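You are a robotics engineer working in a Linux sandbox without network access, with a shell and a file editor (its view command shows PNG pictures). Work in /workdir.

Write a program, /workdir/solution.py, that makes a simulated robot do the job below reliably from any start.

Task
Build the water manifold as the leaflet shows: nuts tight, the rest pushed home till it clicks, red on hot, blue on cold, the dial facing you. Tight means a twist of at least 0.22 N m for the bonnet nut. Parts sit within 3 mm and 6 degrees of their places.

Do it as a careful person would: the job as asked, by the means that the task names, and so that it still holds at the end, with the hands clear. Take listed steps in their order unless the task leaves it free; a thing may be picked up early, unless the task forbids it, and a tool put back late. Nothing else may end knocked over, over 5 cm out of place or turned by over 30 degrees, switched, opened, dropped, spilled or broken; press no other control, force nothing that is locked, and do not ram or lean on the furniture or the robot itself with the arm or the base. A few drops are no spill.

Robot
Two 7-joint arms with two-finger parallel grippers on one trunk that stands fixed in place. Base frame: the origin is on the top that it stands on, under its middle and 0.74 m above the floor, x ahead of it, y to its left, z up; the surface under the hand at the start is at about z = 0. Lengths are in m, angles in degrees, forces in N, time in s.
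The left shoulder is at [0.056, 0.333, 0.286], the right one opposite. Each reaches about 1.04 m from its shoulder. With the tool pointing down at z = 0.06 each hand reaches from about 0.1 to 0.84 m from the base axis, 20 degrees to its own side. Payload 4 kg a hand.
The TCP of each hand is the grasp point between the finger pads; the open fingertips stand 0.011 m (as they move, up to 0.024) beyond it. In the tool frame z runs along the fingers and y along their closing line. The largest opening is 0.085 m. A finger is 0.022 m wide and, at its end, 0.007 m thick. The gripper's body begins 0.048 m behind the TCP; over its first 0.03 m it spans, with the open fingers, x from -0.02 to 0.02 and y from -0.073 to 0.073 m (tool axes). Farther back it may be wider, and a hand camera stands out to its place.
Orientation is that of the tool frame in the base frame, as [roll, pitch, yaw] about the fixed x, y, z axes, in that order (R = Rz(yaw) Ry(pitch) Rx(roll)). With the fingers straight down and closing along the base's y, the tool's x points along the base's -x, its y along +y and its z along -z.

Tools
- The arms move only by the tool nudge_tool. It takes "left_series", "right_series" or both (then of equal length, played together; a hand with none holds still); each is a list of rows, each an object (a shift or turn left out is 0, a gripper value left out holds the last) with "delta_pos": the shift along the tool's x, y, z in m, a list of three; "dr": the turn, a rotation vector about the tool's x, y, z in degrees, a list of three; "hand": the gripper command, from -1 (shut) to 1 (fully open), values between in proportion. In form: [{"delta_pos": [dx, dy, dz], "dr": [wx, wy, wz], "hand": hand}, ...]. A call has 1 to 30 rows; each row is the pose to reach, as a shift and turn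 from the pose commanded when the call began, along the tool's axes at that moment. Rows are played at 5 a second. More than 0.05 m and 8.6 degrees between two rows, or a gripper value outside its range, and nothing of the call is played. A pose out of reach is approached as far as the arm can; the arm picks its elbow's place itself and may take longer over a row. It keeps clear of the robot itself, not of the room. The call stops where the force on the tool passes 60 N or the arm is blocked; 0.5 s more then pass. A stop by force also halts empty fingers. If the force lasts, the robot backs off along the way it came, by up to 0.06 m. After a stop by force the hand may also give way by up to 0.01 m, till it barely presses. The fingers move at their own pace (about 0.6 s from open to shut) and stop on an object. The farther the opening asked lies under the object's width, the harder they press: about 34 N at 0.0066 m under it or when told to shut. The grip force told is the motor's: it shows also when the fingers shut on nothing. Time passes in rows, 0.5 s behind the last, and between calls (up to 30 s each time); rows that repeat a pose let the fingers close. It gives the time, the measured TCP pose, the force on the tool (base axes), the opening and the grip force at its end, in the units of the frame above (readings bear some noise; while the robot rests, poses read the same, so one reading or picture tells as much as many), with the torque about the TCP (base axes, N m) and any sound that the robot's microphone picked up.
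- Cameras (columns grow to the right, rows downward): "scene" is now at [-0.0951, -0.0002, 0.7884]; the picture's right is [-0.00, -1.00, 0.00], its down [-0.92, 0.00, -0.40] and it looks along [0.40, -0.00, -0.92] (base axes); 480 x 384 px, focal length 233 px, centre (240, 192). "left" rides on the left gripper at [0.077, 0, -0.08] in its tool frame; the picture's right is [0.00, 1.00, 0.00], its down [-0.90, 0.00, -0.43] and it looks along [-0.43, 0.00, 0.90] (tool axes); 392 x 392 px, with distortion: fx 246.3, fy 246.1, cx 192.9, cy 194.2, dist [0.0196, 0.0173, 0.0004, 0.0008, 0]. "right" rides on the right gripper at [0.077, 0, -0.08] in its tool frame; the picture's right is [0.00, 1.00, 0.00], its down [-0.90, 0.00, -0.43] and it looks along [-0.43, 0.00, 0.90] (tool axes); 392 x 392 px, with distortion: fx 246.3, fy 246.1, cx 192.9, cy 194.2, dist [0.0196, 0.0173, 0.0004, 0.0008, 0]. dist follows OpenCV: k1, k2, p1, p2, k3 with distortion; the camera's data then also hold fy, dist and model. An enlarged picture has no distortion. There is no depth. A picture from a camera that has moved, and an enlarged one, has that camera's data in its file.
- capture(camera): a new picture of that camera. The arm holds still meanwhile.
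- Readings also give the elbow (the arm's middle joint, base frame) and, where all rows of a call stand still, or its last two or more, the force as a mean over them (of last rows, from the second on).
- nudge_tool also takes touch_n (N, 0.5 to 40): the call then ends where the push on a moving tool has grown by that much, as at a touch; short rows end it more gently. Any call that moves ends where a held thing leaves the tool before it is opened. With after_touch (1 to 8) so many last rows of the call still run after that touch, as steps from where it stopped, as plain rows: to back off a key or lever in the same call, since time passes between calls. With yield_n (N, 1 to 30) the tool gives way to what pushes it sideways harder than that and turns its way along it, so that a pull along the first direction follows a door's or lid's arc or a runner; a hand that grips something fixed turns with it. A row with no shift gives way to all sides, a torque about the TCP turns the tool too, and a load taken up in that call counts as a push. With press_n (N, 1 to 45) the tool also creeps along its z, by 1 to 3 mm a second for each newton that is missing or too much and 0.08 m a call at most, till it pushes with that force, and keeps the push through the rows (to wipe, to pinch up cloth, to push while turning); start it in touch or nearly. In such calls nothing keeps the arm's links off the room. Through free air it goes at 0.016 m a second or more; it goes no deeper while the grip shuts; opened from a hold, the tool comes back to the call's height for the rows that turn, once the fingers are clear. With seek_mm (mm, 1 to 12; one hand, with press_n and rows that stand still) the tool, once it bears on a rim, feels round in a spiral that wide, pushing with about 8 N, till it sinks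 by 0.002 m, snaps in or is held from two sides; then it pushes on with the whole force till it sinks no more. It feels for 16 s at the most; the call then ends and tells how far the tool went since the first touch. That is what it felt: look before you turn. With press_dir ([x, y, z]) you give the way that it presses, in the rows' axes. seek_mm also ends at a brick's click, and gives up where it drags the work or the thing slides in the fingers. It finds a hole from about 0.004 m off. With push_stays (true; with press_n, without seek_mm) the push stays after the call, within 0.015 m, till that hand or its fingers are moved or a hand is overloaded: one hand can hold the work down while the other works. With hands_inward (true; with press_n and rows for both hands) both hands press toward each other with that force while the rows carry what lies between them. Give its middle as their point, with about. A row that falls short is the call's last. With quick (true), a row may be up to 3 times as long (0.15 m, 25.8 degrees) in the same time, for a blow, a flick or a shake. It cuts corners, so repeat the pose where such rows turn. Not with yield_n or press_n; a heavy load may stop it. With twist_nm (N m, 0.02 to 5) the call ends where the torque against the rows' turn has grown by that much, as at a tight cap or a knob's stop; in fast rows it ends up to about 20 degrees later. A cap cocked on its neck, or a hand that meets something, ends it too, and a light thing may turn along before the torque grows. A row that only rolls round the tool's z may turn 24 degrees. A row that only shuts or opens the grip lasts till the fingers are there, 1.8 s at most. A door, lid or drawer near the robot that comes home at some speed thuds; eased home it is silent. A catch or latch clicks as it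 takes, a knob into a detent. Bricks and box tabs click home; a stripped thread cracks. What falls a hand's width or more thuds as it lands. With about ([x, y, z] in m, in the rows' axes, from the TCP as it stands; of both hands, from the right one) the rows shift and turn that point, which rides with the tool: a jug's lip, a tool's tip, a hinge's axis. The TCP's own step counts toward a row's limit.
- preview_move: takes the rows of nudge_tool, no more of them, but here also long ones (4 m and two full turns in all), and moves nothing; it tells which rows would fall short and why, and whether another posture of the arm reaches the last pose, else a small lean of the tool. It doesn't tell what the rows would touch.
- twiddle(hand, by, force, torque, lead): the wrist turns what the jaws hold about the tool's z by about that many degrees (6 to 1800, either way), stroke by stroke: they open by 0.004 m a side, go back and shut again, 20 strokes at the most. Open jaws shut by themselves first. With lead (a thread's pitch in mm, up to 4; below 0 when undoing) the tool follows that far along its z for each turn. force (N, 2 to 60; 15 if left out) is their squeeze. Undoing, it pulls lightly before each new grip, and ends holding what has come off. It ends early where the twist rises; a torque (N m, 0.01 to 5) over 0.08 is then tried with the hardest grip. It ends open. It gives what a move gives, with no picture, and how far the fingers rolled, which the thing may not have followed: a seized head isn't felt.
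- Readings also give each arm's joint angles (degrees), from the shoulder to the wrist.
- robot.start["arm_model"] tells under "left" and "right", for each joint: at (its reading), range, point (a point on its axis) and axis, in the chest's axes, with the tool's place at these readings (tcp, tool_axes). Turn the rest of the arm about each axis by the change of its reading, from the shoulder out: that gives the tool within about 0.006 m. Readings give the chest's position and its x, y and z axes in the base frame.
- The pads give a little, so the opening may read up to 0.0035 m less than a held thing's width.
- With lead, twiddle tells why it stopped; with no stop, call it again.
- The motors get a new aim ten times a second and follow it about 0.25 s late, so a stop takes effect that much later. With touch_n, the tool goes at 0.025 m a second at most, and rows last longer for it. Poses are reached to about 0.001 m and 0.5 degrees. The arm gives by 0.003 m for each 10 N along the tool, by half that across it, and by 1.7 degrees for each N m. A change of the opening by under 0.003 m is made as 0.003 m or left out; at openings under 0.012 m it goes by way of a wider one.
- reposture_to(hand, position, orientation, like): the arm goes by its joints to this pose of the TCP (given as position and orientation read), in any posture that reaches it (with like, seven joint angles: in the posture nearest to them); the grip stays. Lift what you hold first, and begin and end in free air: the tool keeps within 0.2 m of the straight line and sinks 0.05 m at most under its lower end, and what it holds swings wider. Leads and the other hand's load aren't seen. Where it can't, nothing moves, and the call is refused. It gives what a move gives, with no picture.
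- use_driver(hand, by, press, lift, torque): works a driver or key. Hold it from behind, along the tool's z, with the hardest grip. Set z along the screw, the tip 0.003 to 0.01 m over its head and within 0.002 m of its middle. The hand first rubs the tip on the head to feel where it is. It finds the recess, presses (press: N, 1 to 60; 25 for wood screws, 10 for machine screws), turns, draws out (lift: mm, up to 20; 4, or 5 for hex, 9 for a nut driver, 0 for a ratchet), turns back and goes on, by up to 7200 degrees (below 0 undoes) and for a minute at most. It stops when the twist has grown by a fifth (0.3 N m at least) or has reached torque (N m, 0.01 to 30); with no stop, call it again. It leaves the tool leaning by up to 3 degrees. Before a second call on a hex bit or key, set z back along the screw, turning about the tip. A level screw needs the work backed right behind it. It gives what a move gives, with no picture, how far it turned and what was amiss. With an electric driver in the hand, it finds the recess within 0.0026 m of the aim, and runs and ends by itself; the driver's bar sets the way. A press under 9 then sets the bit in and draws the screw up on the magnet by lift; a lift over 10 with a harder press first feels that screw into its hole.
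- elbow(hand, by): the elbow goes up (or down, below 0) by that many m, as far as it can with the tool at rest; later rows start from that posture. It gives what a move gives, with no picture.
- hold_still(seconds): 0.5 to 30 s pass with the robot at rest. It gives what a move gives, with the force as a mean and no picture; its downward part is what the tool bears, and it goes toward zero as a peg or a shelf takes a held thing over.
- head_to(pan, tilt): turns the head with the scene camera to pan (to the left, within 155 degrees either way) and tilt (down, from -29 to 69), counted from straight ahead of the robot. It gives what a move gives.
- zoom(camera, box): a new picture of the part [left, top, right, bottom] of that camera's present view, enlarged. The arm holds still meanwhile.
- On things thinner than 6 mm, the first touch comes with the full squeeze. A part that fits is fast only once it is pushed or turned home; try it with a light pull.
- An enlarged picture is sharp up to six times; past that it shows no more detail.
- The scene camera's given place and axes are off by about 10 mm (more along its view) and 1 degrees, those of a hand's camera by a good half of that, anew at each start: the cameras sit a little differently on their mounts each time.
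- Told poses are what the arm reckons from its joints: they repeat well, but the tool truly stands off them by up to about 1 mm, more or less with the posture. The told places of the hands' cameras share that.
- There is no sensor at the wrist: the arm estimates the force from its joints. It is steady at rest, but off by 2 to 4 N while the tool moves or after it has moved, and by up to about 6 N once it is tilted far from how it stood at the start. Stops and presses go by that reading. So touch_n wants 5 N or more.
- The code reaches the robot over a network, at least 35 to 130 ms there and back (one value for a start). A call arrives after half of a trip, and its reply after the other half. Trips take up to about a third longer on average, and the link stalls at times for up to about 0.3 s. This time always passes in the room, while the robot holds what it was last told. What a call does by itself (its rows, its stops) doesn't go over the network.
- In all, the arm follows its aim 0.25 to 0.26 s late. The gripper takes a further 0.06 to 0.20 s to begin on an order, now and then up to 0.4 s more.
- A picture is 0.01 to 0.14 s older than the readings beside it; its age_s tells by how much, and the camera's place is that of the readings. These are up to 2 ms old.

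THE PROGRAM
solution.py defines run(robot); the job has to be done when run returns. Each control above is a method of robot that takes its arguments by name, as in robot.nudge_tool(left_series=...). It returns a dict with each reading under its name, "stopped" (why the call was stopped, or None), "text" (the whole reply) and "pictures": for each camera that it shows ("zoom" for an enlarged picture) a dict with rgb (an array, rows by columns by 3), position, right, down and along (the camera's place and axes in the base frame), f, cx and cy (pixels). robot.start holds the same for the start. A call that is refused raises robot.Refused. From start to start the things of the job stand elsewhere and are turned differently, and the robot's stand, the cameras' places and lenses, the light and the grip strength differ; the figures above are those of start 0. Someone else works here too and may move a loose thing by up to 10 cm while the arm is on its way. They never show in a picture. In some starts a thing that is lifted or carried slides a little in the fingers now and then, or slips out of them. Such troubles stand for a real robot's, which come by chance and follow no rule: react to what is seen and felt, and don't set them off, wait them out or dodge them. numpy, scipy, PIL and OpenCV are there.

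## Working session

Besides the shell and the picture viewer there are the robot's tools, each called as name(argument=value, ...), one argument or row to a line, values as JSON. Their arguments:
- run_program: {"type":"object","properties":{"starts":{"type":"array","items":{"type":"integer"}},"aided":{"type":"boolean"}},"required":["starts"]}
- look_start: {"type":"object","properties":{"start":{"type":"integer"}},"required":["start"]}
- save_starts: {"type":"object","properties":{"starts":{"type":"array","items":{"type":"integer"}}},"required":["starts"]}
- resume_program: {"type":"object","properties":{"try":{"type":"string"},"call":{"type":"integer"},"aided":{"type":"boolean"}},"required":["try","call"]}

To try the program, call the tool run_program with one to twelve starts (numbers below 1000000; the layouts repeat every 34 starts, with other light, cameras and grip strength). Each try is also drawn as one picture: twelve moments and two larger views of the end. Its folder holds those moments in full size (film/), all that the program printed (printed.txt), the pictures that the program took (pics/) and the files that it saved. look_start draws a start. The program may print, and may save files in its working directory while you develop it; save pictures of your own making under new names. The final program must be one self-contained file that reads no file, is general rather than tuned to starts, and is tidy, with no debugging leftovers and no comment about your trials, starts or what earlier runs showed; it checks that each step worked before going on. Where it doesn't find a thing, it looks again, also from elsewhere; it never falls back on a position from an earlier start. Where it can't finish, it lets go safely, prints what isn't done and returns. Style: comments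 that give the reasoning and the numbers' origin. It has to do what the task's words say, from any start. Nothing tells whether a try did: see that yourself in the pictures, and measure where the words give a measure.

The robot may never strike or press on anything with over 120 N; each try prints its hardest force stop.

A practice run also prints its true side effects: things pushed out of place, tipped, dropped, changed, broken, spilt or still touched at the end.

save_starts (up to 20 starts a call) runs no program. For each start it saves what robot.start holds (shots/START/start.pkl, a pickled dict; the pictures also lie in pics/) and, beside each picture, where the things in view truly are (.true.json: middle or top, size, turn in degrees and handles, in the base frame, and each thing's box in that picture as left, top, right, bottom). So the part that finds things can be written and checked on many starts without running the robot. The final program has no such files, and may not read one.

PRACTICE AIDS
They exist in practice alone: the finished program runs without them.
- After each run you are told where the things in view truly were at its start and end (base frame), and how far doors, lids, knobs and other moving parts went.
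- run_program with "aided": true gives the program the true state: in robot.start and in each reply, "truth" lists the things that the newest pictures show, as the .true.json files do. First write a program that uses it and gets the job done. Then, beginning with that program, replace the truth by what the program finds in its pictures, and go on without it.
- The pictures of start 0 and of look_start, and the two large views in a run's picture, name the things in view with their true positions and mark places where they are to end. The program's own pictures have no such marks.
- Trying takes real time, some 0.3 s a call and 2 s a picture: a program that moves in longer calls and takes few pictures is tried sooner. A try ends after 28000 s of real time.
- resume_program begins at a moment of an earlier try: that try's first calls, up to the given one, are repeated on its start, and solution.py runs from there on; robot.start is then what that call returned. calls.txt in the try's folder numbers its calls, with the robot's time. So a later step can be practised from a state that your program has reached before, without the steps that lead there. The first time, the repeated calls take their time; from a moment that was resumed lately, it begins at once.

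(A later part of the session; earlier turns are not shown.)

```bash
cd /workdir && cat src/3_vision.py src/3b_finder.py
```

```text
# ------------------------------------------------------------------------------------------------
# Vision: models are placed by their colours first and then laid exactly on a picture's edges.
# ------------------------------------------------------------------------------------------------

def step(values, middle, width):
    """A soft step from 0 to 1."""
    return np.clip((values - middle) / width + 0.5, 0, 1)


def log_colour(rgb):
    """Log brightness and two log colour ratios: shade and exposure change only the first.
    The 10 that is added keeps the grain of dark pixels small."""
    red, green, blue = np.log(cv2.GaussianBlur(np.asarray(rgb, np.float32), (0, 0), 0.7) + 10).transpose(2, 0, 1)
    return np.dstack([(red + green + blue) / 3, red - green, green - blue])


def colour_cast(rgb):
    """The tint of a picture's greys: its commonest colour, since most of the room is grey."""
    colours = log_colour(rgb).reshape(-1, 3)[::7]
    ratios = colours[(colours[:, 0] > 3.9) & (colours[:, 0] < 5.4), 1:]
    cast = np.median(ratios, axis=0)
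    for reach in (0.2, 0.1, 0.07):
        cast = np.median(ratios[norm(ratios - cast) <= max(reach, norm(ratios - cast).min())], axis=0)
    return cast


class View:
    """An enlarged (so undistorted) picture with its camera's pose and what may block its sight."""

    def __init__(self, picture, camera, cast, blockers):
        self.camera, self.blockers = camera, blockers
        self.f = picture["f"]
        self.middle = np.array([picture["cx"], picture["cy"]]) - 0.5  # pixel 0 is centred at 0.5
        self.colours = log_colour(picture["rgb"]) - np.float32([0, *cast])
        self.size = np.array(self.colours.shape[1::-1])
        light, a, b = self.colours.transpose(2, 0, 1)
        strength, hue = np.hypot(a, b), np.degrees(np.arctan2(b, a))

        def tinted(centre, width, least):
            return step(strength, least, 0.2) * step(width - abs(hue - centre), 0, 10)

        grey = 1 - step(strength, 0.3, 0.2)
        usual = np.median(light[grey > 0.5]) if (grey > 0.5).any() else np.median(light)
        # Measured hues: red -4, blue -128, copper 43, brass 75, and wood 60 at a third of the strength.
        self.materials = np.dstack([
            tinted(-8, 27, 0.45), tinted(-128, 35, 0.35), tinted(39, 20, 0.45), tinted(79, 20, 0.5),
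            grey * (0.4 + 0.6 * step(light, usual + 0.1, 0.3)),
            grey * (0.2 + 0.8 * step(-light, 0.35 - usual, 0.3)),
            step(strength, 0.17, 0.1) * step(-strength, -0.65, 0.2) * step(30 - abs(hue - 60), 0, 10),
            1 - step(strength, 0.17, 0.1), np.ones_like(light)]).astype(np.float32)

    @property
    def eye(self):
        return self.camera[:3, 3]

    def project(self, points, camera=None):
        camera = self.camera if camera is None else camera
        local = (points - camera[:3, 3]) @ camera[:3, :3]
        return self.middle + self.f * local[..., :2] / np.maximum(local[..., 2:], 1e-3)

    def ray(self, pixel):
        return self.camera[:3, :3] @ np.append((pixel - self.middle) / self.f, 1)

    def pixel_size(self, point):
        return norm(point - self.eye) / self.f

    def frames(self, points, border=2):
        pixels = self.project(points)
        return ((pixels >= border) & (pixels < self.size - border)).all(-1)

    def shows(self, points, blockers=()):
        """Which points are in the picture with nothing known in front of them."""
        shown = self.frames(points)
        if shown.any():
            shown[shown] = ~hidden([*self.blockers, *blockers], self.eye, points[shown])
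        return shown

    def material_at(self, pixels, materials):
        u, v = np.moveaxis(np.clip(np.rint(pixels), 0, self.size - 1).astype(int), -1, 0)
        return self.materials[v, u, materials]

    def edge_profiles(self, pixels, normals, materials, reach):
        """How much of an edge of the given material there is at each step across each model point."""
        places = np.float32(pixels[:, None] + normals[:, None] * np.arange(-reach - 3, reach + 4)[:, None])
        colours = cv2.remap(self.colours, places, None, cv2.INTER_LINEAR, borderMode=cv2.BORDER_REPLICATE)
        change = norm(colours[:, 4:-2] - colours[:, 2:-4])
        member = self.material_at(places, np.where(np.isin(materials, (PALE, DARK)), ANY, materials)[:, None])
        beside = np.maximum(member[:, :-6], member[:, 6:])
        # Grain gives changes of about 0.04, and a clear edge 0.2 or more.
        return change ** 2 / (change ** 2 + 0.12 ** 2) * (0.25 + 0.75 * beside), change


def climb(score, spread, rounds=7, samples=250):
    """Maximises a score of many trial vectors at once, by sampling ever closer round the best.
    The score is also told what share of the first spread is left."""
    chance = np.random.default_rng(0)
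    best, root = np.zeros(len(spread)), np.diag(spread)
    for k in range(rounds):
        trials = best + chance.standard_normal((samples * (3 if k == 0 else 1), len(spread))) @ root.T
        trials[0] = best
        ranked = trials[np.argsort(-score(trials, 0.6 ** k))[:20]]
        best = ranked[:3].mean(0)
        scatter = (ranked - best).T @ (ranked - best) / len(ranked)
        root = np.linalg.cholesky(0.8 * scatter + 0.1 * root @ root.T + np.diag((spread * 1e-3) ** 2))
    return best


class EdgeMatch:
    """The edges of a model at one pose, and what a view shows across each of them."""

    def __init__(self, view, model, pose, blockers):
        points, tangents, materials = model.edges(apply(inverse(pose), view.eye))
        placed = apply(pose, points)
        seen = view.shows(placed, blockers)
        self.view, self.share_seen = view, seen.mean()
        self.points, self.materials = points[seen], materials[seen]
        self.pixels = view.project(placed[seen])
        along = view.project(placed[seen] + tangents[seen] @ pose[:3, :3].T * 1e-4) - self.pixels
        self.normals = unit(along)[:, ::-1] * (1, -1)

    def offsets(self, pose, camera=None):
        """How far each point lies across its edge when the model is at another pose (pixels)."""
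        return ((self.view.project(apply(pose, self.points), camera) - self.pixels) * self.normals).sum(1)

    def profiles(self, reach):
        return self.view.edge_profiles(self.pixels, self.normals, self.materials, reach)

    def nearest(self, reach):
        """The offset of the likeliest edge at each point, to a fraction of a pixel, and its weight."""
        profile, change = self.profiles(reach + 1)
        left, middle, right = change[:, :-2], change[:, 1:-1], change[:, 2:]
        steps = np.arange(-reach, reach + 1)
        worth = profile[:, 1:-1] * (middle >= left) * (middle > right) * np.exp(-(steps / reach) ** 2)
        at = np.arange(len(worth)), worth.argmax(1)
        fraction = 0.5 * (right[at] - left[at]) / np.maximum(2 * middle[at] - left[at] - right[at], 1e-6)
        return steps[at[1]] + np.clip(fraction, -0.5, 0.5), profile[:, 1:-1][at] * (worth[at] > 0)


def fit_edges(views, model, pose, freedoms, blockers=(), passes=(1.0, 0.3)):
    """Moves a model until its edges lie on those of the views.

    Each freedom is a small move (shift and turn about the model's centre, in bench axes) as large
    as the doubt in that direction. Returns the pose, the share of the visible edges that are
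    confirmed, and the share of the edges that are visible.
    """
    freedoms = np.array(freedoms, float)

    def displaced(amounts):
        return about(apply(pose, model.centre), small_move(amounts @ freedoms)) @ pose

    def linearise(amounts):
        matches = [EdgeMatch(view, model, displaced(amounts), blockers) for view in views]
        matches = [m for m in matches if len(m.points) >= 8]
        nudged = [displaced(amounts + 0.01 * e) for e in np.eye(len(freedoms))]
        return matches, [np.stack([m.offsets(p) * 100 for p in nudged], 1) for m in matches]

    amounts = np.zeros(len(freedoms))
    for share in passes:  # a search over all edges together cannot lock on to single wrong ones
        matches, slopes = linearise(amounts)
        if not matches:
            return pose, 0.0, 0.0
        slope = np.vstack(slopes)
        doubt = share * np.percentile(norm(slope), 80)
        reach = int(np.clip(2.5 * doubt, 4, 110))
        profile = np.vstack([m.profiles(reach)[0] for m in matches])
        profile -= 0.5 * profile.mean(1, keepdims=True)
        rows = np.arange(len(profile))

        def score(trials, left):
            smooth = ndimage.gaussian_filter1d(profile, max(0.8, 0.25 * doubt * left), axis=1)
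            at = np.clip(np.rint(trials @ slope.T) + reach, 0, 2 * reach).astype(int)
            return smooth[rows, at].mean(1) - 0.002 * ((amounts + trials) ** 2).sum(1)

        amounts = amounts + climb(score, np.full(len(freedoms), share))
    for reach in (4, 3, 2):
        matches, slopes = linearise(amounts)
        if not matches:
            return pose, 0.0, 0.0
        slope = np.vstack(slopes)
        offset, weight = map(np.concatenate, zip(*(m.nearest(reach) for m in matches)))
        change = np.zeros(len(freedoms))
        for _ in range(4):
            trust = weight / (1 + (offset - slope @ change) ** 2)
            change = np.linalg.solve(slope.T * trust @ slope + 2 * np.eye(len(freedoms)),
                                     slope.T @ (trust * offset) - 2 * amounts)
        amounts = amounts + change
    # An edge is confirmed within 0.6 mm, which is how well the models fit, or within a pixel.
    pose, confirmed = displaced(amounts), []
    for match in matches:
        near = max(1, round(0.6 * MM / match.view.pixel_size(apply(pose, model.centre))))
        confirmed.append(EdgeMatch(match.view, model, pose, blockers).profiles(near)[0].max(1))
    return pose, float(np.concatenate(confirmed).mean()), max(m.share_seen for m in matches)


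def freedoms(shifts=(), turns=(), length=0.0, degrees=0.0):
    """Shifts along and turns about the given directions, for fit_edges."""
    return ([[*(np.asarray(d) * length), 0, 0, 0] for d in shifts]
            + [[0, 0, 0, *(np.asarray(d) * degrees)] for d in turns])


def level_poses(trials):
    """Poses from rows of x, y and a turn about z."""
    cos, sin = np.cos(np.radians(trials[:, 2])), np.sin(np.radians(trials[:, 2]))
    poses = np.tile(np.eye(4), (len(trials), 1, 1))
    poses[:, 0, 0], poses[:, 0, 1], poses[:, 1, 0], poses[:, 1, 1] = cos, -sin, sin, cos
    poses[:, :2, 3] = trials[:, :2]
    return poses


def match_bench_colours(view, guesses, spread):
    """The level pose of the fixtures, near one of the guesses, that suits the colours best."""
    points, materials = BENCH_MODEL.patches

    def score(trials, blur):
        soft = cv2.GaussianBlur(view.materials, (0, 0), max(0.5, blur / view.pixel_size(where)))
        total = []
        for chunk in np.array_split(trials, 1 + len(trials) // 3000):
            pixels = np.rint(view.project(apply(level_poses(chunk), points))).astype(int)
            inside = ((pixels >= 0) & (pixels < view.size)).all(-1)
            u, v = np.moveaxis(np.clip(pixels, 0, view.size - 1), -1, 0)
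            total.append(np.where(inside, soft[v, u, materials], 0.15).mean(1))
        return np.concatenate(total)

    where = np.append(guesses[:, :2].mean(0), 0)
    results = []
    for guess in guesses[np.argsort(-score(guesses, 0.6 * spread[0]))[:4]]:
        best = guess + climb(lambda t, left: score(guess + t, 0.5 * spread[0] * left), np.array(spread))
        results.append((score(best[None], 0)[0], level_poses(best[None])[0]))
    return max(results, key=lambda r: r[0])


# ------------------------------------------------------------------------------------------------
# Finding loose parts: a patch of colour or a ring suggests one, and its model then has to fit.
# ------------------------------------------------------------------------------------------------

# Larger parts come first, so that the gauge's brass neck is not taken for a cartridge.
TELLTALES = ((COPPER, ("hammer arrester", "pressure gauge")), (RED, ("red pipe stub", "red valve wheel")),
             (BLUE, ("blue pipe stub", "blue valve wheel")), (BRASS, ("valve cartridge",)))
LEAST_SCORE = 0.45


def colour_score(view, kind, poses, shown=True):
    """For each pose, how well the picture has the part's materials where they belong (0 to 1)."""
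    points, normals, materials = kind.skin
    placed = apply(poses, points)
    facing = (normals @ poses[:, :3, :3].transpose(0, 2, 1) * unit(view.eye - placed)).sum(-1)
    weight = np.maximum(facing - 0.25, 0) * shown
    value = weight * view.material_at(view.project(placed), materials)
    groups = materials == np.setdiff1d(materials, ANY)[:, None]
    weight, value = weight @ groups.T, value @ groups.T
    worth = np.minimum(weight, 3)  # each material counts alike, unless hardly any of it shows
    return (value / np.maximum(weight, 1e-6) * worth).sum(1) / np.maximum(worth.sum(1), 1e-6)


def colour_spill(view, kind, pose, others):
    """How much of a part's bright colours lies just outside its outline, against what lies inside.
    A wrong guess that covers only a piece of some part has much of it."""
    colours = np.intersect1d(kind.skin[2], (RED, BLUE, COPPER, BRASS))
    if not len(colours):
        return 0.0
    centre, solids = apply(pose, kind.centre), moved(pose, kind.solids)
    across = np.arange(-kind.radius - 0.01, kind.radius + 0.01, 1.5 * MM)
    plane = np.stack(np.meshgrid(across, across), -1).reshape(-1, 2) @ align(Z, centre - view.eye)[:3, :2].T
    behind = view.eye + (centre + plane - view.eye) * 1.5
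    blur = MM + 1.5 * view.pixel_size(centre)
    inside = hidden(solids, view.eye, behind, skin=-blur)
    halo = hidden(solids, view.eye, behind, skin=-blur - 7 * MM) & ~inside
    halo[halo] = ~hidden(others, view.eye, behind[halo], skin=-blur)
    amount = view.material_at(view.project(behind)[:, None], colours).max(1) * view.frames(behind)
    return amount[halo].sum() / max(amount[inside].sum(), 1)


def judge(view, kind, pose, ways, others):
    """Fits a part in the given ways, with other parts' solids about. Returns its pose, a score from
    its edges and colours, and how much of it shows."""
    blockers = FIXTURES + others
    pose, edges, share_seen = fit_edges([view], kind, pose, ways, blockers)
    shown = view.shows(apply(pose, kind.skin[0]), blockers + moved(pose, kind.solids))
    colours = colour_score(view, kind, pose[None], shown)[0]
    spill = colour_spill(view, kind, pose, MANIFOLD + LABELS + LEAFLET + others)
    return pose, edges * math.sqrt(colours) / (1 + spill), share_seen


def in_plain_view(view, kind, pose):
    """Whether a part there is wholly in the picture, and seen from within 60 degrees of above."""
    return view.frames(apply(pose, kind.hull)).all() and unit(view.eye - pose[:3, 3])[2] > 0.5


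def settle(view, kind, rest, pose, doubt, others):
    """The resting part that fits best within `doubt` m of a pose, or None if too little shows."""
    ways = freedoms((X, Y), () if abs(pose[2, 2]) > 0.9 else (Z,), doubt, doubt / MM * 1.5)
    pose, score, share_seen = judge(view, kind, pose, ways, others)
    if share_seen > 0.5 and in_plain_view(view, kind, pose):
        return Part(kind, pose, rest, score, view.pixel_size(apply(pose, kind.centre)))
    return None


def on_support(view, pixel, height):
    """The point that a pixel shows, if it is this high over whatever is there to rest on."""
    ray = view.ray(pixel)
    for level in (BLOCK_TOP, BOARD_TOP, CRADLE_TOP, 0):
        point = view.eye + ray * (level * MM + height - view.eye[2]) / min(ray[2], -1e-3)
        if support(point) >= level * MM:
            return point, level * MM


def guesses_from_colour(view, kind, rest, material, pixel):
    """Resting poses in which a pixel shows that material of the part: the one that suits the
    colours best, and for a lying part the best one that points the other way."""
    resting = kind.rests[rest]
    spots = apply(resting, kind.skin[0][kind.skin[2] == material])
    point, level = on_support(view, pixel, spots[:, 2].mean())
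    resting = shift(Z * level) @ resting
    yaws = np.array([0] if abs(resting[2, 2]) > 0.9 else np.arange(0, 360, 10))
    trials = np.array([(*(point[:2] - x * np.array([math.cos(a), math.sin(a)])), math.degrees(a))
                       for a in np.radians(yaws) for x in np.linspace(spots[:, 0].min(), spots[:, 0].max(), 15)])

    def score(rows):
        return colour_score(view, kind, level_poses(rows) @ resting)

    scores = score(trials)
    opposed = abs(wrapped(trials[:, 2] - trials[scores.argmax(), 2])) > 90
    for k in {scores.argmax(), (scores + opposed * (kind.family != "stub")).argmax()}:
        best = trials[k] + climb(lambda t, _: score(trials[k] + t), np.array([0.006, 0.006, 8]), rounds=3, samples=40)
        pose = level_poses(best[None])[0] @ resting
        if score(best[None])[0] > 0.45 and view.frames(apply(pose, kind.hull), border=-4).all():
            yield kind, rest, pose


def ring_spots(view):
    """Pixels that may show the middle of a nut. The picture is redrawn as seen from straight above
    at the height of a nut's top, one pixel a millimetre, and searched for its two rims."""
    corners = np.array([on_support(view, c * view.size, 0.015)[0] for c in ((0, 0), (0, 1), (1, 0), (1, 1))]) / MM
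    low = np.maximum(corners.min(0)[:2], (BENCH_X[0], BENCH_Y[0]))
    high = np.minimum(corners.max(0)[:2], (BENCH_X[1], BENCH_Y[1]))
    if (high - low).min() < 45:
        return []
    plane = np.stack(np.meshgrid(np.arange(low[0], high[0]), np.arange(low[1], high[1]), [15]), -1)[:, :, 0] * MM
    pixels = np.float32(view.project(plane))
    light = cv2.GaussianBlur(cv2.remap(view.colours[..., 0], pixels, None, cv2.INTER_LINEAR,
                                       borderMode=cv2.BORDER_REPLICATE), (0, 0), 0.8)
    down, across = np.gradient(light)
    slope = (across + 1j * down) ** 2  # squared, so that light on dark and dark on light count alike
    slope /= abs(slope) + 0.04 ** 2
    spot = np.add.outer(1j * np.arange(-22, 23), np.arange(-22, 23))
    response = 0
    for radius in (7.5, 18.3):
        ring = np.exp(-(abs(spot) - radius) ** 2 / 2 + 2j * np.angle(spot))
        ring /= 2 * abs(ring).sum()
        response += cv2.filter2D(slope.real, -1, ring.real) + cv2.filter2D(slope.imag, -1, ring.imag)
    peaks = (response > 0.25) & (response == cv2.dilate(response, np.ones((21, 21))))
    return pixels[peaks][np.argsort(-response[peaks])]


def find_parts(view, known):
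    """The loose parts in a view that are not among the known ones."""
    found = []

    def unexplained(pixels, solids):
        rays = np.column_stack([(pixels - view.middle) / view.f, np.ones(len(pixels))]) @ view.camera[:3, :3].T
        ground = view.eye + rays * (-view.eye[2] / np.minimum(rays[:, 2:], -1e-3))
        on_bench = (abs(ground[:, :2] / MM - np.mean([BENCH_X, BENCH_Y], 1)) < np.ptp([BENCH_X, BENCH_Y], 1) / 2).all(1)
        steep = unit(rays)[:, 2] < -0.48
        return pixels[on_bench & steep & ~hidden(solids, view.eye, ground, skin=-2.5 * MM)]

    def accept(guesses):
        others = [solid for part in known + found for solid in part.solids]
        parts = [settle(view, kind, rest, pose, 3 * MM, others) for kind, rest, pose in guesses]
        parts = [p for p in parts if p and p.score > LEAST_SCORE and not p.overlaps(FIXTURES + others)]
        found.extend(sorted(parts, key=lambda p: -p.score)[:1])
        return bool(parts)

    def explained():
        return [*view.blockers, *MANIFOLD, *LABELS, *LEAFLET, *(s for p in known + found for s in p.solids)]

    pixel_size = view.pixel_size(on_support(view, view.size / 2, 0)[0])
    stride = max(1, int(2 * MM / pixel_size))
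    for material, names in TELLTALES:
        soft = cv2.GaussianBlur(view.materials[..., material], (0, 0), max(0.6, 2 * MM / pixel_size))[::stride, ::stride]
        pixels = np.argwhere(soft > 0.3)[np.argsort(-soft[soft > 0.3], kind="stable"), ::-1] * float(stride)
        pixels = unexplained(pixels, explained())
        for _ in range(25):
            if not len(pixels):
                break
            if accept([guess for name in names for rest in KINDS[name].rests
                       for guess in guesses_from_colour(view, KINDS[name], rest, material, pixels[0])]):
                pixels = unexplained(pixels[1:], found[-1].solids)
            else:
                pixels = pixels[norm(pixels - pixels[0]) > 18 * MM / pixel_size]
    nut = KINDS["bonnet nut"]
    for pixel in ring_spots(view)[:20]:
        if len(unexplained(pixel[None], explained())):
            point, level = on_support(view, pixel, 0.015)
            accept([(nut, rest, shift((*point[:2], level)) @ resting) for rest, resting in nut.rests.items()])
    return found
```

```bash
cd /workdir && cat src/4_robot.py src/5_room.py src/6_sight.py
```

```text
# ------------------------------------------------------------------------------------------------
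# The robot: its shape, its postures and its moves.
# ------------------------------------------------------------------------------------------------

UPPER_ARM, FOREARM, HAND = 0.4208, 0.3143, 0.3095  # shoulder to elbow to wrist to TCP (arm_model)
WIDEST = 0.085
DOWN = np.diag([-1.0, 1.0, -1.0, 1.0])             # fingers down, camera on the robot's side
SWIVELS = np.arange(-60, 61, 15)                   # elbow places tried, from straight up


def fingertip(gap):
    """How far the fingertips stand beyond the TCP. They swing on 57.5 mm links."""
    return math.sqrt(0.0575 ** 2 - (gap / 2 - 0.0055) ** 2) - 0.033


def finger_solids(gap):
    """The gripper in the tool frame, as measured in pictures taken by the other hand."""
    g, tip = gap / 2 / MM, fingertip(gap) / MM
    solids = [box((-20, 20), (-74, 74), (-80, -48))]
    for s in (1, -1):
        solids += [box((-11, 11), (s * g, s * (g + 7)), (tip - 6, tip)),
                   box((-11, 11), (s * g, s * (g + 13)), (tip - 40, tip - 6)),
                   box((-15, 15), (s * g, s * (g + 31)), (tip - 56, tip - 38)),
                   box((-19.5, 19.5), (s * g, s * min(74, g + 52)), (-50, min(-30, tip - 54)))]
    return solids


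WRIST_SOLIDS = [box((-38, 38), (-70, 70), (-102, -80)), box((-55, -30), (-25, 25), (-121, -85)),
                box((40, 98), (-21, 21), (-117, -83)), box((20, 80), (-48, 48), (-168, -138)),
                rod((0, 0, -102), (0, 0, -345), 47)]


@functools.lru_cache(None)
def hand_cloud(gap_mm):
    """Points all over the hand, and the room that each is to keep: the farther from the fingertips,
    the less sure its place, and the wider apart the points."""
    gap, points = gap_mm * MM, []
    for pose, half, is_round in finger_solids(gap) + WRIST_SOLIDS:
        spacing = 0.007 + 0.11 * (fingertip(gap) - pose[2, 3])
        if is_round:
            points += [circle(pose, half[0] / MM, z / MM, 10)[0] for z in np.linspace(-half[2], half[2], 7)]
        else:
            grid = np.array(list(itertools.product(*(np.linspace(-h, h, 2 + int(2 * h / spacing)) for h in half))))
            points.append(apply(pose, grid[np.isclose(abs(grid), half).any(1)]))
    points = np.vstack(points)
    return points, np.minimum(0.07 * (fingertip(gap) - points[:, 2]), 0.012)


def spin(axis, degrees):
    """Rotation matrices about the y (1) or z (2) axis, for an array of angles."""
    i, j = (axis + 1) % 3, (axis + 2) % 3
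    matrices = np.zeros((*np.shape(degrees), 3, 3))
    matrices[..., axis, axis] = 1
    matrices[..., i, i] = matrices[..., j, j] = np.cos(np.radians(degrees))
    matrices[..., j, i] = np.sin(np.radians(degrees))
    matrices[..., i, j] = -matrices[..., j, i]
    return matrices


def ball_joint(angles):
    return spin(2, angles[..., 0]) @ spin(1, angles[..., 1]) @ spin(2, angles[..., 2])


def ball_angles(m):
    """The z, y, z angles of rotation matrices, with the middle one positive."""
    return np.degrees(np.stack([np.arctan2(m[..., 1, 2], m[..., 0, 2]), np.arccos(np.clip(m[..., 2, 2], -1, 1)),
                                np.arctan2(m[..., 2, 1], -m[..., 2, 0])], -1))


def wrapped(degrees):
    return (degrees + 180) % 360 - 180


def camera_pose(picture):
    axes = Rotation.from_matrix(np.stack([picture["right"], picture["down"], picture["along"]], 1))
    return frame(axes.as_matrix(), picture["position"])


class Link:
    """The robot's controls, with its latest readings and a count of the clicks heard."""

    def __init__(self, robot):
        self.robot, self.readings, self.clicks = robot, dict(robot.start), 0

    def call(self, control, **arguments):
        try:
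            reply = getattr(self.robot, control)(**arguments)
        except self.robot.Refused as refusal:
            raise Setback(f"{control} was refused: {refusal}") from refusal
        self.readings.update(reply)
        self.clicks += any(row.startswith("heard") and ("snap" in row or "click" in row)
                           for row in reply["text"].splitlines())
        return reply


class Camera:
    """A camera with the correction of its told pose, and the bench's pose in the base frame."""

    def __init__(self, link, name):
        self.link, self.name = link, name
        self.bench, self.correction = np.eye(4), np.eye(4)
        self.lens = link.readings["pictures"][name]
        self.cast = colour_cast(self.lens["rgb"])

    def snapshot(self, pixel, factor, blockers):
        """A picture enlarged by a factor round a pixel."""
        size = np.array(self.lens["rgb"].shape[1::-1])
        half = size / 2 / factor
        middle = np.clip(pixel, half, size - half)
        reply = self.link.call("zoom", camera=self.name, box=[*map(float, middle - half), *map(float, middle + half)])
        picture = reply["pictures"]["zoom"]
        view = View(picture, inverse(self.bench) @ camera_pose(picture) @ self.correction, self.cast, blockers)
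        view.told = camera_pose(picture)
        return view

    def aim(self, camera, point, width, blockers):
        """A picture that is `width` m wide at a point, taken from the camera's present pose."""
        local = apply(inverse(camera), point)
        pixel = np.array([self.lens["cx"], self.lens["cy"]]) + self.lens["f"] * local[:2] / max(local[2], 0.01)
        factor = self.lens["rgb"].shape[1] / self.lens["f"] * local[2] / width
        return self.snapshot(pixel, np.clip(factor, 1, 6), blockers)


class Arm(Camera):
    """One arm with its hand and hand camera. Each arm has a bench pose of its own, which takes up
    the error of its own reckoning."""

    def __init__(self, link, side):
        super().__init__(link, side)
        model = link.readings["arm_model"][side]
        self.low, self.high = np.array(model["range"]).T
        self.shoulder = np.array(link.readings["chest position"]) + model["point"][0] * np.array([1, 1, 0])
        # The way each joint counts, against a chain of turns about z, y, z, y, z, y, z.
        self.signs = np.array([-1, 1, 1, 1, 1, 1, 1] if side == "left" else [1, 1, -1, 1, -1, 1, -1])
        self.told_mount = inverse(self.pose) @ camera_pose(self.lens)

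    def reading(self, name):
        return np.array(self.link.readings[f"{self.name}_{name}"])

    @property
    def pose(self):
        turned = Rotation.from_euler("xyz", self.reading("orientation"), degrees=True).as_matrix()
        return inverse(self.bench) @ frame(turned, self.reading("position"))

    @property
    def joints(self):
        return self.reading("joint angles")

    @property
    def gap(self):
        return float(np.clip(self.reading("finger_gap"), 0, WIDEST))

    @property
    def force(self):
        return self.reading("force") @ self.bench[:3, :3]

    @property
    def mount(self):
        return self.told_mount @ self.correction

    def forward(self, joints):
        """Elbows, wrists and tool poses of postures. Side offsets of 6 mm in the links are left out."""
        angles, base = joints * self.signs, inverse(self.bench)
        upper = base[:3, :3] @ ball_joint(angles[..., :3])
        fore = upper @ spin(1, angles[..., 3])
        elbows = apply(base, self.shoulder) + UPPER_ARM * upper[..., 2]
        wrists = elbows + FOREARM * fore[..., 2]
        tools = np.zeros((*joints.shape[:-1], 4, 4))
        tools[..., :3, :3] = fore @ ball_joint(angles[..., 4:]) * (-1, -1, 1)
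        tools[..., :3, 3], tools[..., 3, 3] = wrists + HAND * tools[..., :3, 2], 1
        return elbows, wrists, tools

    def postures(self, tools):
        """For each tool pose and each swivel of the elbow: the joints, and how many degrees the
        nearest of them is from its limit (below 0: out of reach)."""
        tools = (self.bench @ tools)[:, None]
        span = tools[..., :3, 3] - HAND * tools[..., :3, 2] - self.shoulder
        length, way = norm(span)[..., None], unit(span)
        along = (length ** 2 + UPPER_ARM ** 2 - FOREARM ** 2) / (2 * length)
        up = unit(Z - way * way[..., 2:])
        swivel = np.radians(SWIVELS)[:, None]
        aside = np.cos(swivel) * up + np.sin(swivel) * np.cross(way, up)
        elbow = along * way + np.sqrt(np.maximum(UPPER_ARM ** 2 - along ** 2, 1e-6)) * aside
        upper, fore = unit(elbow), unit(span - elbow)
        cosine = (upper * fore).sum(-1)
        bend, inward = np.degrees(np.arccos(np.clip(cosine, -1, 1))), unit(fore - cosine[..., None] * upper)
        axes = np.stack([inward, np.cross(upper, inward), upper], -1)
        first = ball_angles(axes)
        # An upper arm that leans back is a negative second joint, not half a turn of its neighbours.
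        first = np.where(abs(first[..., 2:]) > 90, wrapped(first * (1, -1, 1) + (180, 0, 180)), first)
        last = ball_angles(np.swapaxes(axes @ spin(1, bend), -1, -2) @ tools[..., :3, :3] * (-1, -1, 1))
        joints = np.concatenate([first, bend[..., None], last], -1) * self.signs
        # A nearly straight elbow is as bad as a limit: it leaves no reach for the last corrections.
        margins = np.minimum(np.minimum(joints - self.low, self.high - joints).min(-1), 0.5 * (bend - 18))
        return joints, np.where(abs(along[..., 0]) < UPPER_ARM, margins, -90)

    def link_cloud(self, joints):
        """Points along the upper arm and forearm, with the arm's radius at each."""
        elbows, wrists, _ = self.forward(joints)
        shoulder = apply(inverse(self.bench), self.shoulder)
        points = ([shoulder + (elbows - shoulder) * s for s in (0.4, 0.55, 0.7, 0.85, 1)]
                  + [elbows + (wrists - elbows) * s for s in (0.2, 0.4, 0.6, 0.8, 1)])
        return np.stack(points, -2), np.array([55, 55, 60, 68, 72, 62, 52, 50, 52, 58]) * MM

    def base_solids(self):
        foot = inverse(self.bench) @ shift(self.shoulder * (1, 1, 0))
        return moved(foot, [rod((0, 0, -5), (0, 0, 240), 49), rod((0, 0, 225), (0, 0, 340), 70),
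                            box((-60, 0), (-25, 25), (-5, 100))])

    def moving_solids(self):
        elbow, wrist = apply(inverse(self.bench), self.reading("elbow")), apply(self.pose, -Z * HAND)
        shoulder = apply(inverse(self.bench), self.shoulder)
        return ([rod(shoulder / MM, (elbow + unit(elbow - shoulder) * 0.05) / MM, 68), rod(elbow / MM, wrist / MM, 58)]
                + moved(self.pose, finger_solids(self.gap) + WRIST_SOLIDS))

    def picture(self, point, width, blockers=()):
        return self.aim(self.pose @ self.mount, point, width,
                        [*blockers, *moved(self.pose, finger_solids(self.gap))])

    def play(self, poses, gap=None, **options):
        """Plays tool poses as rows. Rows count from the commanded pose, which in free air is the
        measured one. Returns whether all were played."""
        start = self.pose
        rows = [{"delta_pos": (inverse(start) @ pose)[:3, 3].tolist(), "dr": rotation_between(start, pose).tolist()}
                for pose in poses]
        if gap is not None:
            rows = [{**row, "hand": float(np.clip(2 * gap / WIDEST - 1, -1, 1))} for row in rows]
        return not self.link.call("nudge_tool", **{f"{self.name}_series": rows}, **options)["stopped"]

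    def slide(self, goal, stride=0.02, **options):
        """A straight move in rows of a given length, with two more rows in which to settle."""
        start = self.pose
        count = math.ceil(max(norm(goal[:3, 3] - start[:3, 3]) / stride, norm(rotation_between(start, goal)) / 7, 1))
        if count > 28:
            return self.slide(between(start, goal, 0.5), stride, **options) and self.slide(goal, stride, **options)
        return self.play([between(start, goal, min(1, k / count)) for k in range(1, count + 3)], **options)

    def set_gap(self, gap):
        self.play([self.pose] * 2, gap)

    def misses(self, goal):
        """How far the tool is from a pose; a degree counts as a millimetre."""
        return norm(goal[:3, 3] - self.pose[:3, 3]) + norm(rotation_between(self.pose, goal)) * MM

    def swing(self, goal, joints):
        """A move by the joints, which unlike rows leaves no doubt where the elbow ends."""
        target = self.bench @ goal
        reply = self.link.call("reposture_to", hand=self.name, position=target[:3, 3].tolist(), like=joints.tolist(),
                               orientation=Rotation.from_matrix(target[:3, :3]).as_euler("xyz", degrees=True).tolist())
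        if reply["stopped"]:
            raise Setback(f"the {self.name} arm was stopped: {reply['stopped']}")


# ------------------------------------------------------------------------------------------------
# The room: what is known to be where, and how an arm gets about in it.
# ------------------------------------------------------------------------------------------------

PARKED = np.array([0, -12, 0, 35, 0, 35, 0])  # nearly upright: out of the head camera's view
NO_LOAD = np.zeros((0, 3))
TRAVEL_ROOM = 0.015


class Room:
    def __init__(self, robot):
        self.link = Link(robot)
        self.head = Camera(self.link, "scene")
        self.arms = [Arm(self.link, side) for side in ("left", "right")]
        self.loose, self.fitted = [], []

    def other(self, arm):
        return self.arms[arm is self.arms[0]]

    def mast(self):
        """The head's mast: a foot, a bar that pans with the head, and a pole that leans back."""
        panned = inverse(self.arms[0].bench) @ turn(Z, self.link.readings["head pan, tilt"][0])
        return moved(panned, [rod((0, 0, -5), (0, 0, 90), 52), box((-60, 95), (-28, 28), (70, 120)),
                              rod((25, 0, 110), (-100, 0, 790), 30), rod((-100, 0, 740), (-100, 0, 860), 80)])

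    def robot_solids(self, but=None):
        """The robot, but for the moving links of one arm."""
        return self.mast() + [solid for arm in self.arms
                              for solid in arm.base_solids() + ([] if arm is but else arm.moving_solids())]

    def part_solids(self, but=None):
        return [solid for part in self.loose + self.fitted if part is not but for solid in part.solids]

    def obstacles(self, arm, but=None):
        """All that a hand must keep off. An idle arm counts as parked, since it is parked first."""
        idle = self.other(arm)
        return (FIXTURES + LEAFLET + WALLS + self.part_solids(but) + self.mast() + arm.base_solids()
                + idle.base_solids() + self.parked_solids(idle))

    def parked_solids(self, arm):
        elbow = arm.forward(PARKED)[0]
        return [rod(apply(inverse(arm.bench), arm.shoulder) / MM, elbow / MM + Z * 50, 68)]

    def hand_room(self, tools, gap, solids, load=NO_LOAD):
        """For each tool pose, how much more room than it needs the hand has, with what it holds."""
        points, needed = hand_cloud(round(gap / MM))
        points, needed = np.vstack([points, load]), np.append(needed, np.zeros(len(load)))
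        placed = apply(tools, points)
        return (np.minimum(distance(solids, placed, 0.035), placed[..., 2]) - needed).min(-1)

    def arm_room(self, arm, joints):
        """For each posture, how far the links are from the room and the hand is from the upper arm."""
        idle = self.other(arm)
        points, radii = arm.link_cloud(joints)
        solids = LEAFLET + WALLS + BENCH + self.mast() + idle.base_solids() + self.parked_solids(idle)
        hand = apply(arm.forward(joints)[2].reshape(-1, 4, 4), np.array([(0, 0, 0), (0.07, 0, -0.1), (0, 0, -0.15)]))
        own = norm(hand.reshape(*joints.shape[:-1], 3, 1, 3) - points[..., None, :5, :]).min((-1, -2)) - 0.125
        return np.minimum((distance(solids, points, 0.13) - radii).min(-1), own)

    def best_postures(self, arm, *stages):
        """For stacks of tool poses that are passed one after the other by short straight moves:
        the best joints for the first of them, and a cost (infinite where it can't be done)."""
        cost, first = abs(SWIVELS) / 120, None
        for tools in stages:
            joints, margins = arm.postures(tools)
            first = joints if first is None else first
            room = self.arm_room(arm, joints)
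            cost = cost + (np.maximum(20 - margins, 0) / 10 + np.maximum(0.04 - room, 0) * 50
                           + np.maximum(20 - joints[..., 5], 0) / 10) / len(stages)  # a straight wrist is singular
            cost[(margins < 4) | (room < 0.008) | (abs(joints - first).max(-1) > 75)] = np.inf
        best = np.arange(len(cost)), cost.argmin(1)
        return first[best], cost[best]

    def stretch(self, arm, a, b):
        """Joints and tool poses at small steps of a move by the joints between two (pose, joints)."""
        shares = np.linspace(0, 1, 3 + int(abs((b[1] - a[1]) * (1, 1, 0.6, 1, 0.6, 0.6, 0.25)).max() / 1.5))[:, None]
        joints = a[1] + shares * (b[1] - a[1])
        tools = arm.forward(joints)[2]
        tools[:, :3, 3] += (1 - shares) * (a[0] - tools[0])[:3, 3] + shares * (b[0] - tools[-1])[:3, 3]
        return joints, tools

    def routes(self, arm, start, end):
        """Lists of waypoints to try. The lowest come first, so that a part that slips falls little."""
        def raised(pose, joints, level):
            if pose[2, 3] > level - 0.005:
                return []
            pose = shift(Z * (level - pose[2, 3])) @ pose
            options, margins = arm.postures(pose[None])
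            change = np.where(margins[0] > 3, abs(options[0] - joints).max(1), np.inf)
            return [(pose, options[0, change.argmin()])] if change.min() < 70 else []

        lower = min(start[0][2, 3], end[0][2, 3])
        for rise in (0, 0.03, 0.06, 0.09, 0.13, 0.18, 0.25):
            yield [start, *raised(*start, lower + rise), *raised(*end, lower + rise), end]
        chance = np.random.default_rng(0)
        for k in range(80):
            level = lower + chance.choice((0, 0.05, 0.1, 0.2))
            first, last = [start, *raised(*start, level)], [*raised(*end, level), end]
            via = (first[-1][1] + last[0][1]) / 2 + chance.normal(0, 10 + k / 2, 7) - (0, 10, 0, 10, 0, 0, 0)
            via = np.clip(via, arm.low + 15, arm.high - 15)
            yield [*first, (arm.forward(via)[2], via), *last]

    def travel(self, arm, goal, joints, load=NO_LOAD):
        """Takes the tool to a pose in free air, by a route that is checked against the room."""
        if arm.misses(goal) < 0.002 and abs(arm.joints - joints).max() < 30:
            return
        solids = self.obstacles(arm)
        for route in self.routes(arm, (arm.pose, arm.joints), (goal, joints)):
            stretches = [self.stretch(arm, a, b) for a, b in zip(route, route[1:])]
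            postures, tools = map(np.concatenate, zip(*stretches))
            room = np.minimum(self.hand_room(tools, arm.gap, solids, load), self.arm_room(arm, postures))
            # The two ends are given: near them the room need only be as good as it is there.
            wanted = np.min([room[end] - 0.002 + 0.1 * norm(tools[:, :3, 3] - tools[end, :3, 3]) for end in (0, -1)], 0)
            if (room >= np.minimum(wanted, TRAVEL_ROOM)).all():
                break
        else:
            raise Setback(f"no free route for the {arm.name} arm")
        for (postures, tools), (last, _) in zip(stretches, route[1:]):
            tools[-1] = last
            # In hops of at most 60 degrees, which leave the robot no cause to go another way.
            hops = math.ceil(max(abs(postures[-1] - postures[0])[:6].max() / 60, 1))
            for k in np.linspace(0, len(tools) - 1, hops + 1).astype(int)[1:]:
                arm.swing(tools[k], postures[k])
        if arm.misses(goal) > 0.008:
            raise Setback(f"the {arm.name} arm did not get where it was sent")

    def park(self, arm):
        if arm.pose[2, 3] < 1.0:
            joints = PARKED + (0, 0, 0, 0, 0, 0, 90 * np.sign(arm.joints[6]))
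            self.travel(arm, arm.forward(joints)[2], joints)

    def go(self, arm, goal, joints, load=NO_LOAD):
        self.park(self.other(arm))
        self.travel(arm, goal, joints, load)

    def viewpoints(self, arm, point, reach, angles):
        """Tool poses, from (yaw, tilt) pairs, that have a point mid-picture at a given distance,
        with their joints and costs."""
        behind = shift(-apply(arm.mount, Z * reach))
        tools = np.array([shift(point) @ turn(Z, yaw) @ turn(Y, tilt) @ DOWN @ behind for yaw, tilt in angles])
        joints, cost = self.best_postures(arm, tools)
        cost[self.hand_room(tools, WIDEST, self.obstacles(arm)) < 0.02] = np.inf
        return tools, joints, cost


# ------------------------------------------------------------------------------------------------
# Sight: calibrating the cameras on the manifold, and keeping track of the loose parts.
# ------------------------------------------------------------------------------------------------

def levelled(pose):
    return shift((*pose[:2, 3], 0)) @ turn(Z, math.degrees(math.atan2(pose[1, 0], pose[0, 0])))


def reconcile(fits, bench):
    """The bench's pose and the correction of a hand camera's mount that make several views agree.
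    Each fit is (view, the bench's pose as its camera sees it, the point looked at)."""
    # The bench is level and at z = 0 but for the arm's own error, and a mount is off by about 6 mm
    # and 0.6 degrees. Single views scatter by 0.4 mm and 0.12 degrees.
    doubts = np.array([0.03, 0.03, 0.0006, 0.1, 0.1, 3, 0.007, 0.007, 0.007, 0.6, 0.6, 0.6])

    def poses(amounts):
        return bench @ small_move((amounts * doubts)[:6]), small_move((amounts * doubts)[6:])

    def misfit(amounts):
        place, correction = poses(amounts)
        errors = [(inverse(view.told @ correction @ seen) @ place, point) for view, seen, point in fits]
        return np.concatenate([amounts] + [np.append((apply(error, point) - point) / (0.4 * MM),
                                                     rotation_between(np.eye(4), error) / 0.12)
                                           for error, point in errors])

    return poses(least_squares(misfit, least_squares(misfit, np.zeros(12)).x, loss="soft_l1", f_scale=2).x)


class Sight:
    def __init__(self, room):
        self.room = room

    def head_picture(self, point, width):
        head = self.room.head
        # The mast's top holds the camera, so it is no blocker.
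        blockers = [s for s in self.room.robot_solids() if distance([s], self.head_pose[:3, 3]) > 0.01]
        return head.aim(self.head_pose, point, width, blockers)

    def hand_picture(self, arm, point, width):
        return arm.picture(point, width, self.room.robot_solids(but=arm))

    def find_bench(self):
        """Finds the manifold with the head camera, turning the head if it doesn't show."""
        room, head = self.room, self.room.head
        guesses = np.array(list(itertools.product(np.arange(0.1, 0.7, 0.014), np.arange(-0.4, 0.4, 0.014),
                                                  np.arange(-90, 91, 5))))
        for head_angles in (None, (0, 60), (30, 60), (-30, 60)):
            if head_angles:
                room.link.call("head_to", pan=head_angles[0], tilt=head_angles[1])
            head.bench = np.eye(4)
            whole = head.snapshot(np.zeros(2), 1, [])
            score, bench = match_bench_colours(whole, guesses, (0.014, 0.014, 4))
            if score > 0.55:  # the manifold scores 0.7 or more, anything else under 0.45
                for camera in (head, *room.arms):
                    camera.bench = bench
                self.head_told = whole.told
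                return
        raise Setback("the manifold is not to be seen")

    @property
    def head_pose(self):
        return inverse(self.room.head.bench) @ self.head_told

    def calibrate_head(self):
        """Fits the bench in the head camera's own terms, which takes up that camera's error."""
        view = self.head_picture(np.zeros(3), 1.0)
        pose, quality, _ = fit_edges([view], BENCH_MODEL, np.eye(4), freedoms((X, Y, Z), (X, Y, Z), 0.008, 0.8))
        if quality > 0.5:
            self.room.head.bench = self.room.head.bench @ pose
        return quality

    def calibrate_hand(self, arm):
        """Views the manifold from several sides. Its pose and the error of the camera's mount are
        what makes the views agree: the mount's error turns with the hand, and the bench does not."""
        room, side, fits = self.room, 1 if arm.name == "left" else -1, []
        wishes = [(0.08, 0, 0), (-0.08, 0, -25), (0, 70, 0), (0.08, 170, 15), (0.1, -90, 0), (0, 45, -20), (0.05, -45, 15)]
        for y, yaw, tilt in wishes:
            if len(fits) == 5:
                break
            point = np.array([-0.02, y * side, 0.04])
            angles = np.array(list(itertools.product(range(-45, 46, 15), (-20, -10, 0, 10, 20))))
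            tools, joints, cost = room.viewpoints(arm, point, 0.27, angles + (yaw * side, tilt))
            cost += abs(angles).sum(1) / 30
            if np.isinf(cost.min()):
                continue
            try:
                room.go(arm, tools[cost.argmin()], joints[cost.argmin()])
            except Setback as setback:
                print(f"A view of the manifold is left out: {setback}.")
                continue
            view = self.hand_picture(arm, point, 0.36)
            _, rough = match_bench_colours(view, np.zeros((1, 3)), (0.015, 0.015, 1.5))
            pose, quality, _ = max((fit_edges([view], BENCH_MODEL, guess, freedoms((X, Y, Z), (X, Y, Z), 0.007, 0.7),
                                              passes=(1, 0.5, 0.2)) for guess in (np.eye(4), rough)), key=lambda fit: fit[1])
            if quality > 0.6:
                fits.append((view, inverse(view.camera) @ pose, point))
                if len(fits) == 1:
                    arm.bench = levelled(arm.bench @ pose)
        if len(fits) < 3:
            raise Setback(f"the {arm.name} camera could not be calibrated on the manifold")
        arm.bench, arm.correction = reconcile(fits, arm.bench)
        for view, _, _ in fits:
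            view.camera = inverse(arm.bench) @ view.told @ arm.correction
        return [view for view, _, _ in fits]
```

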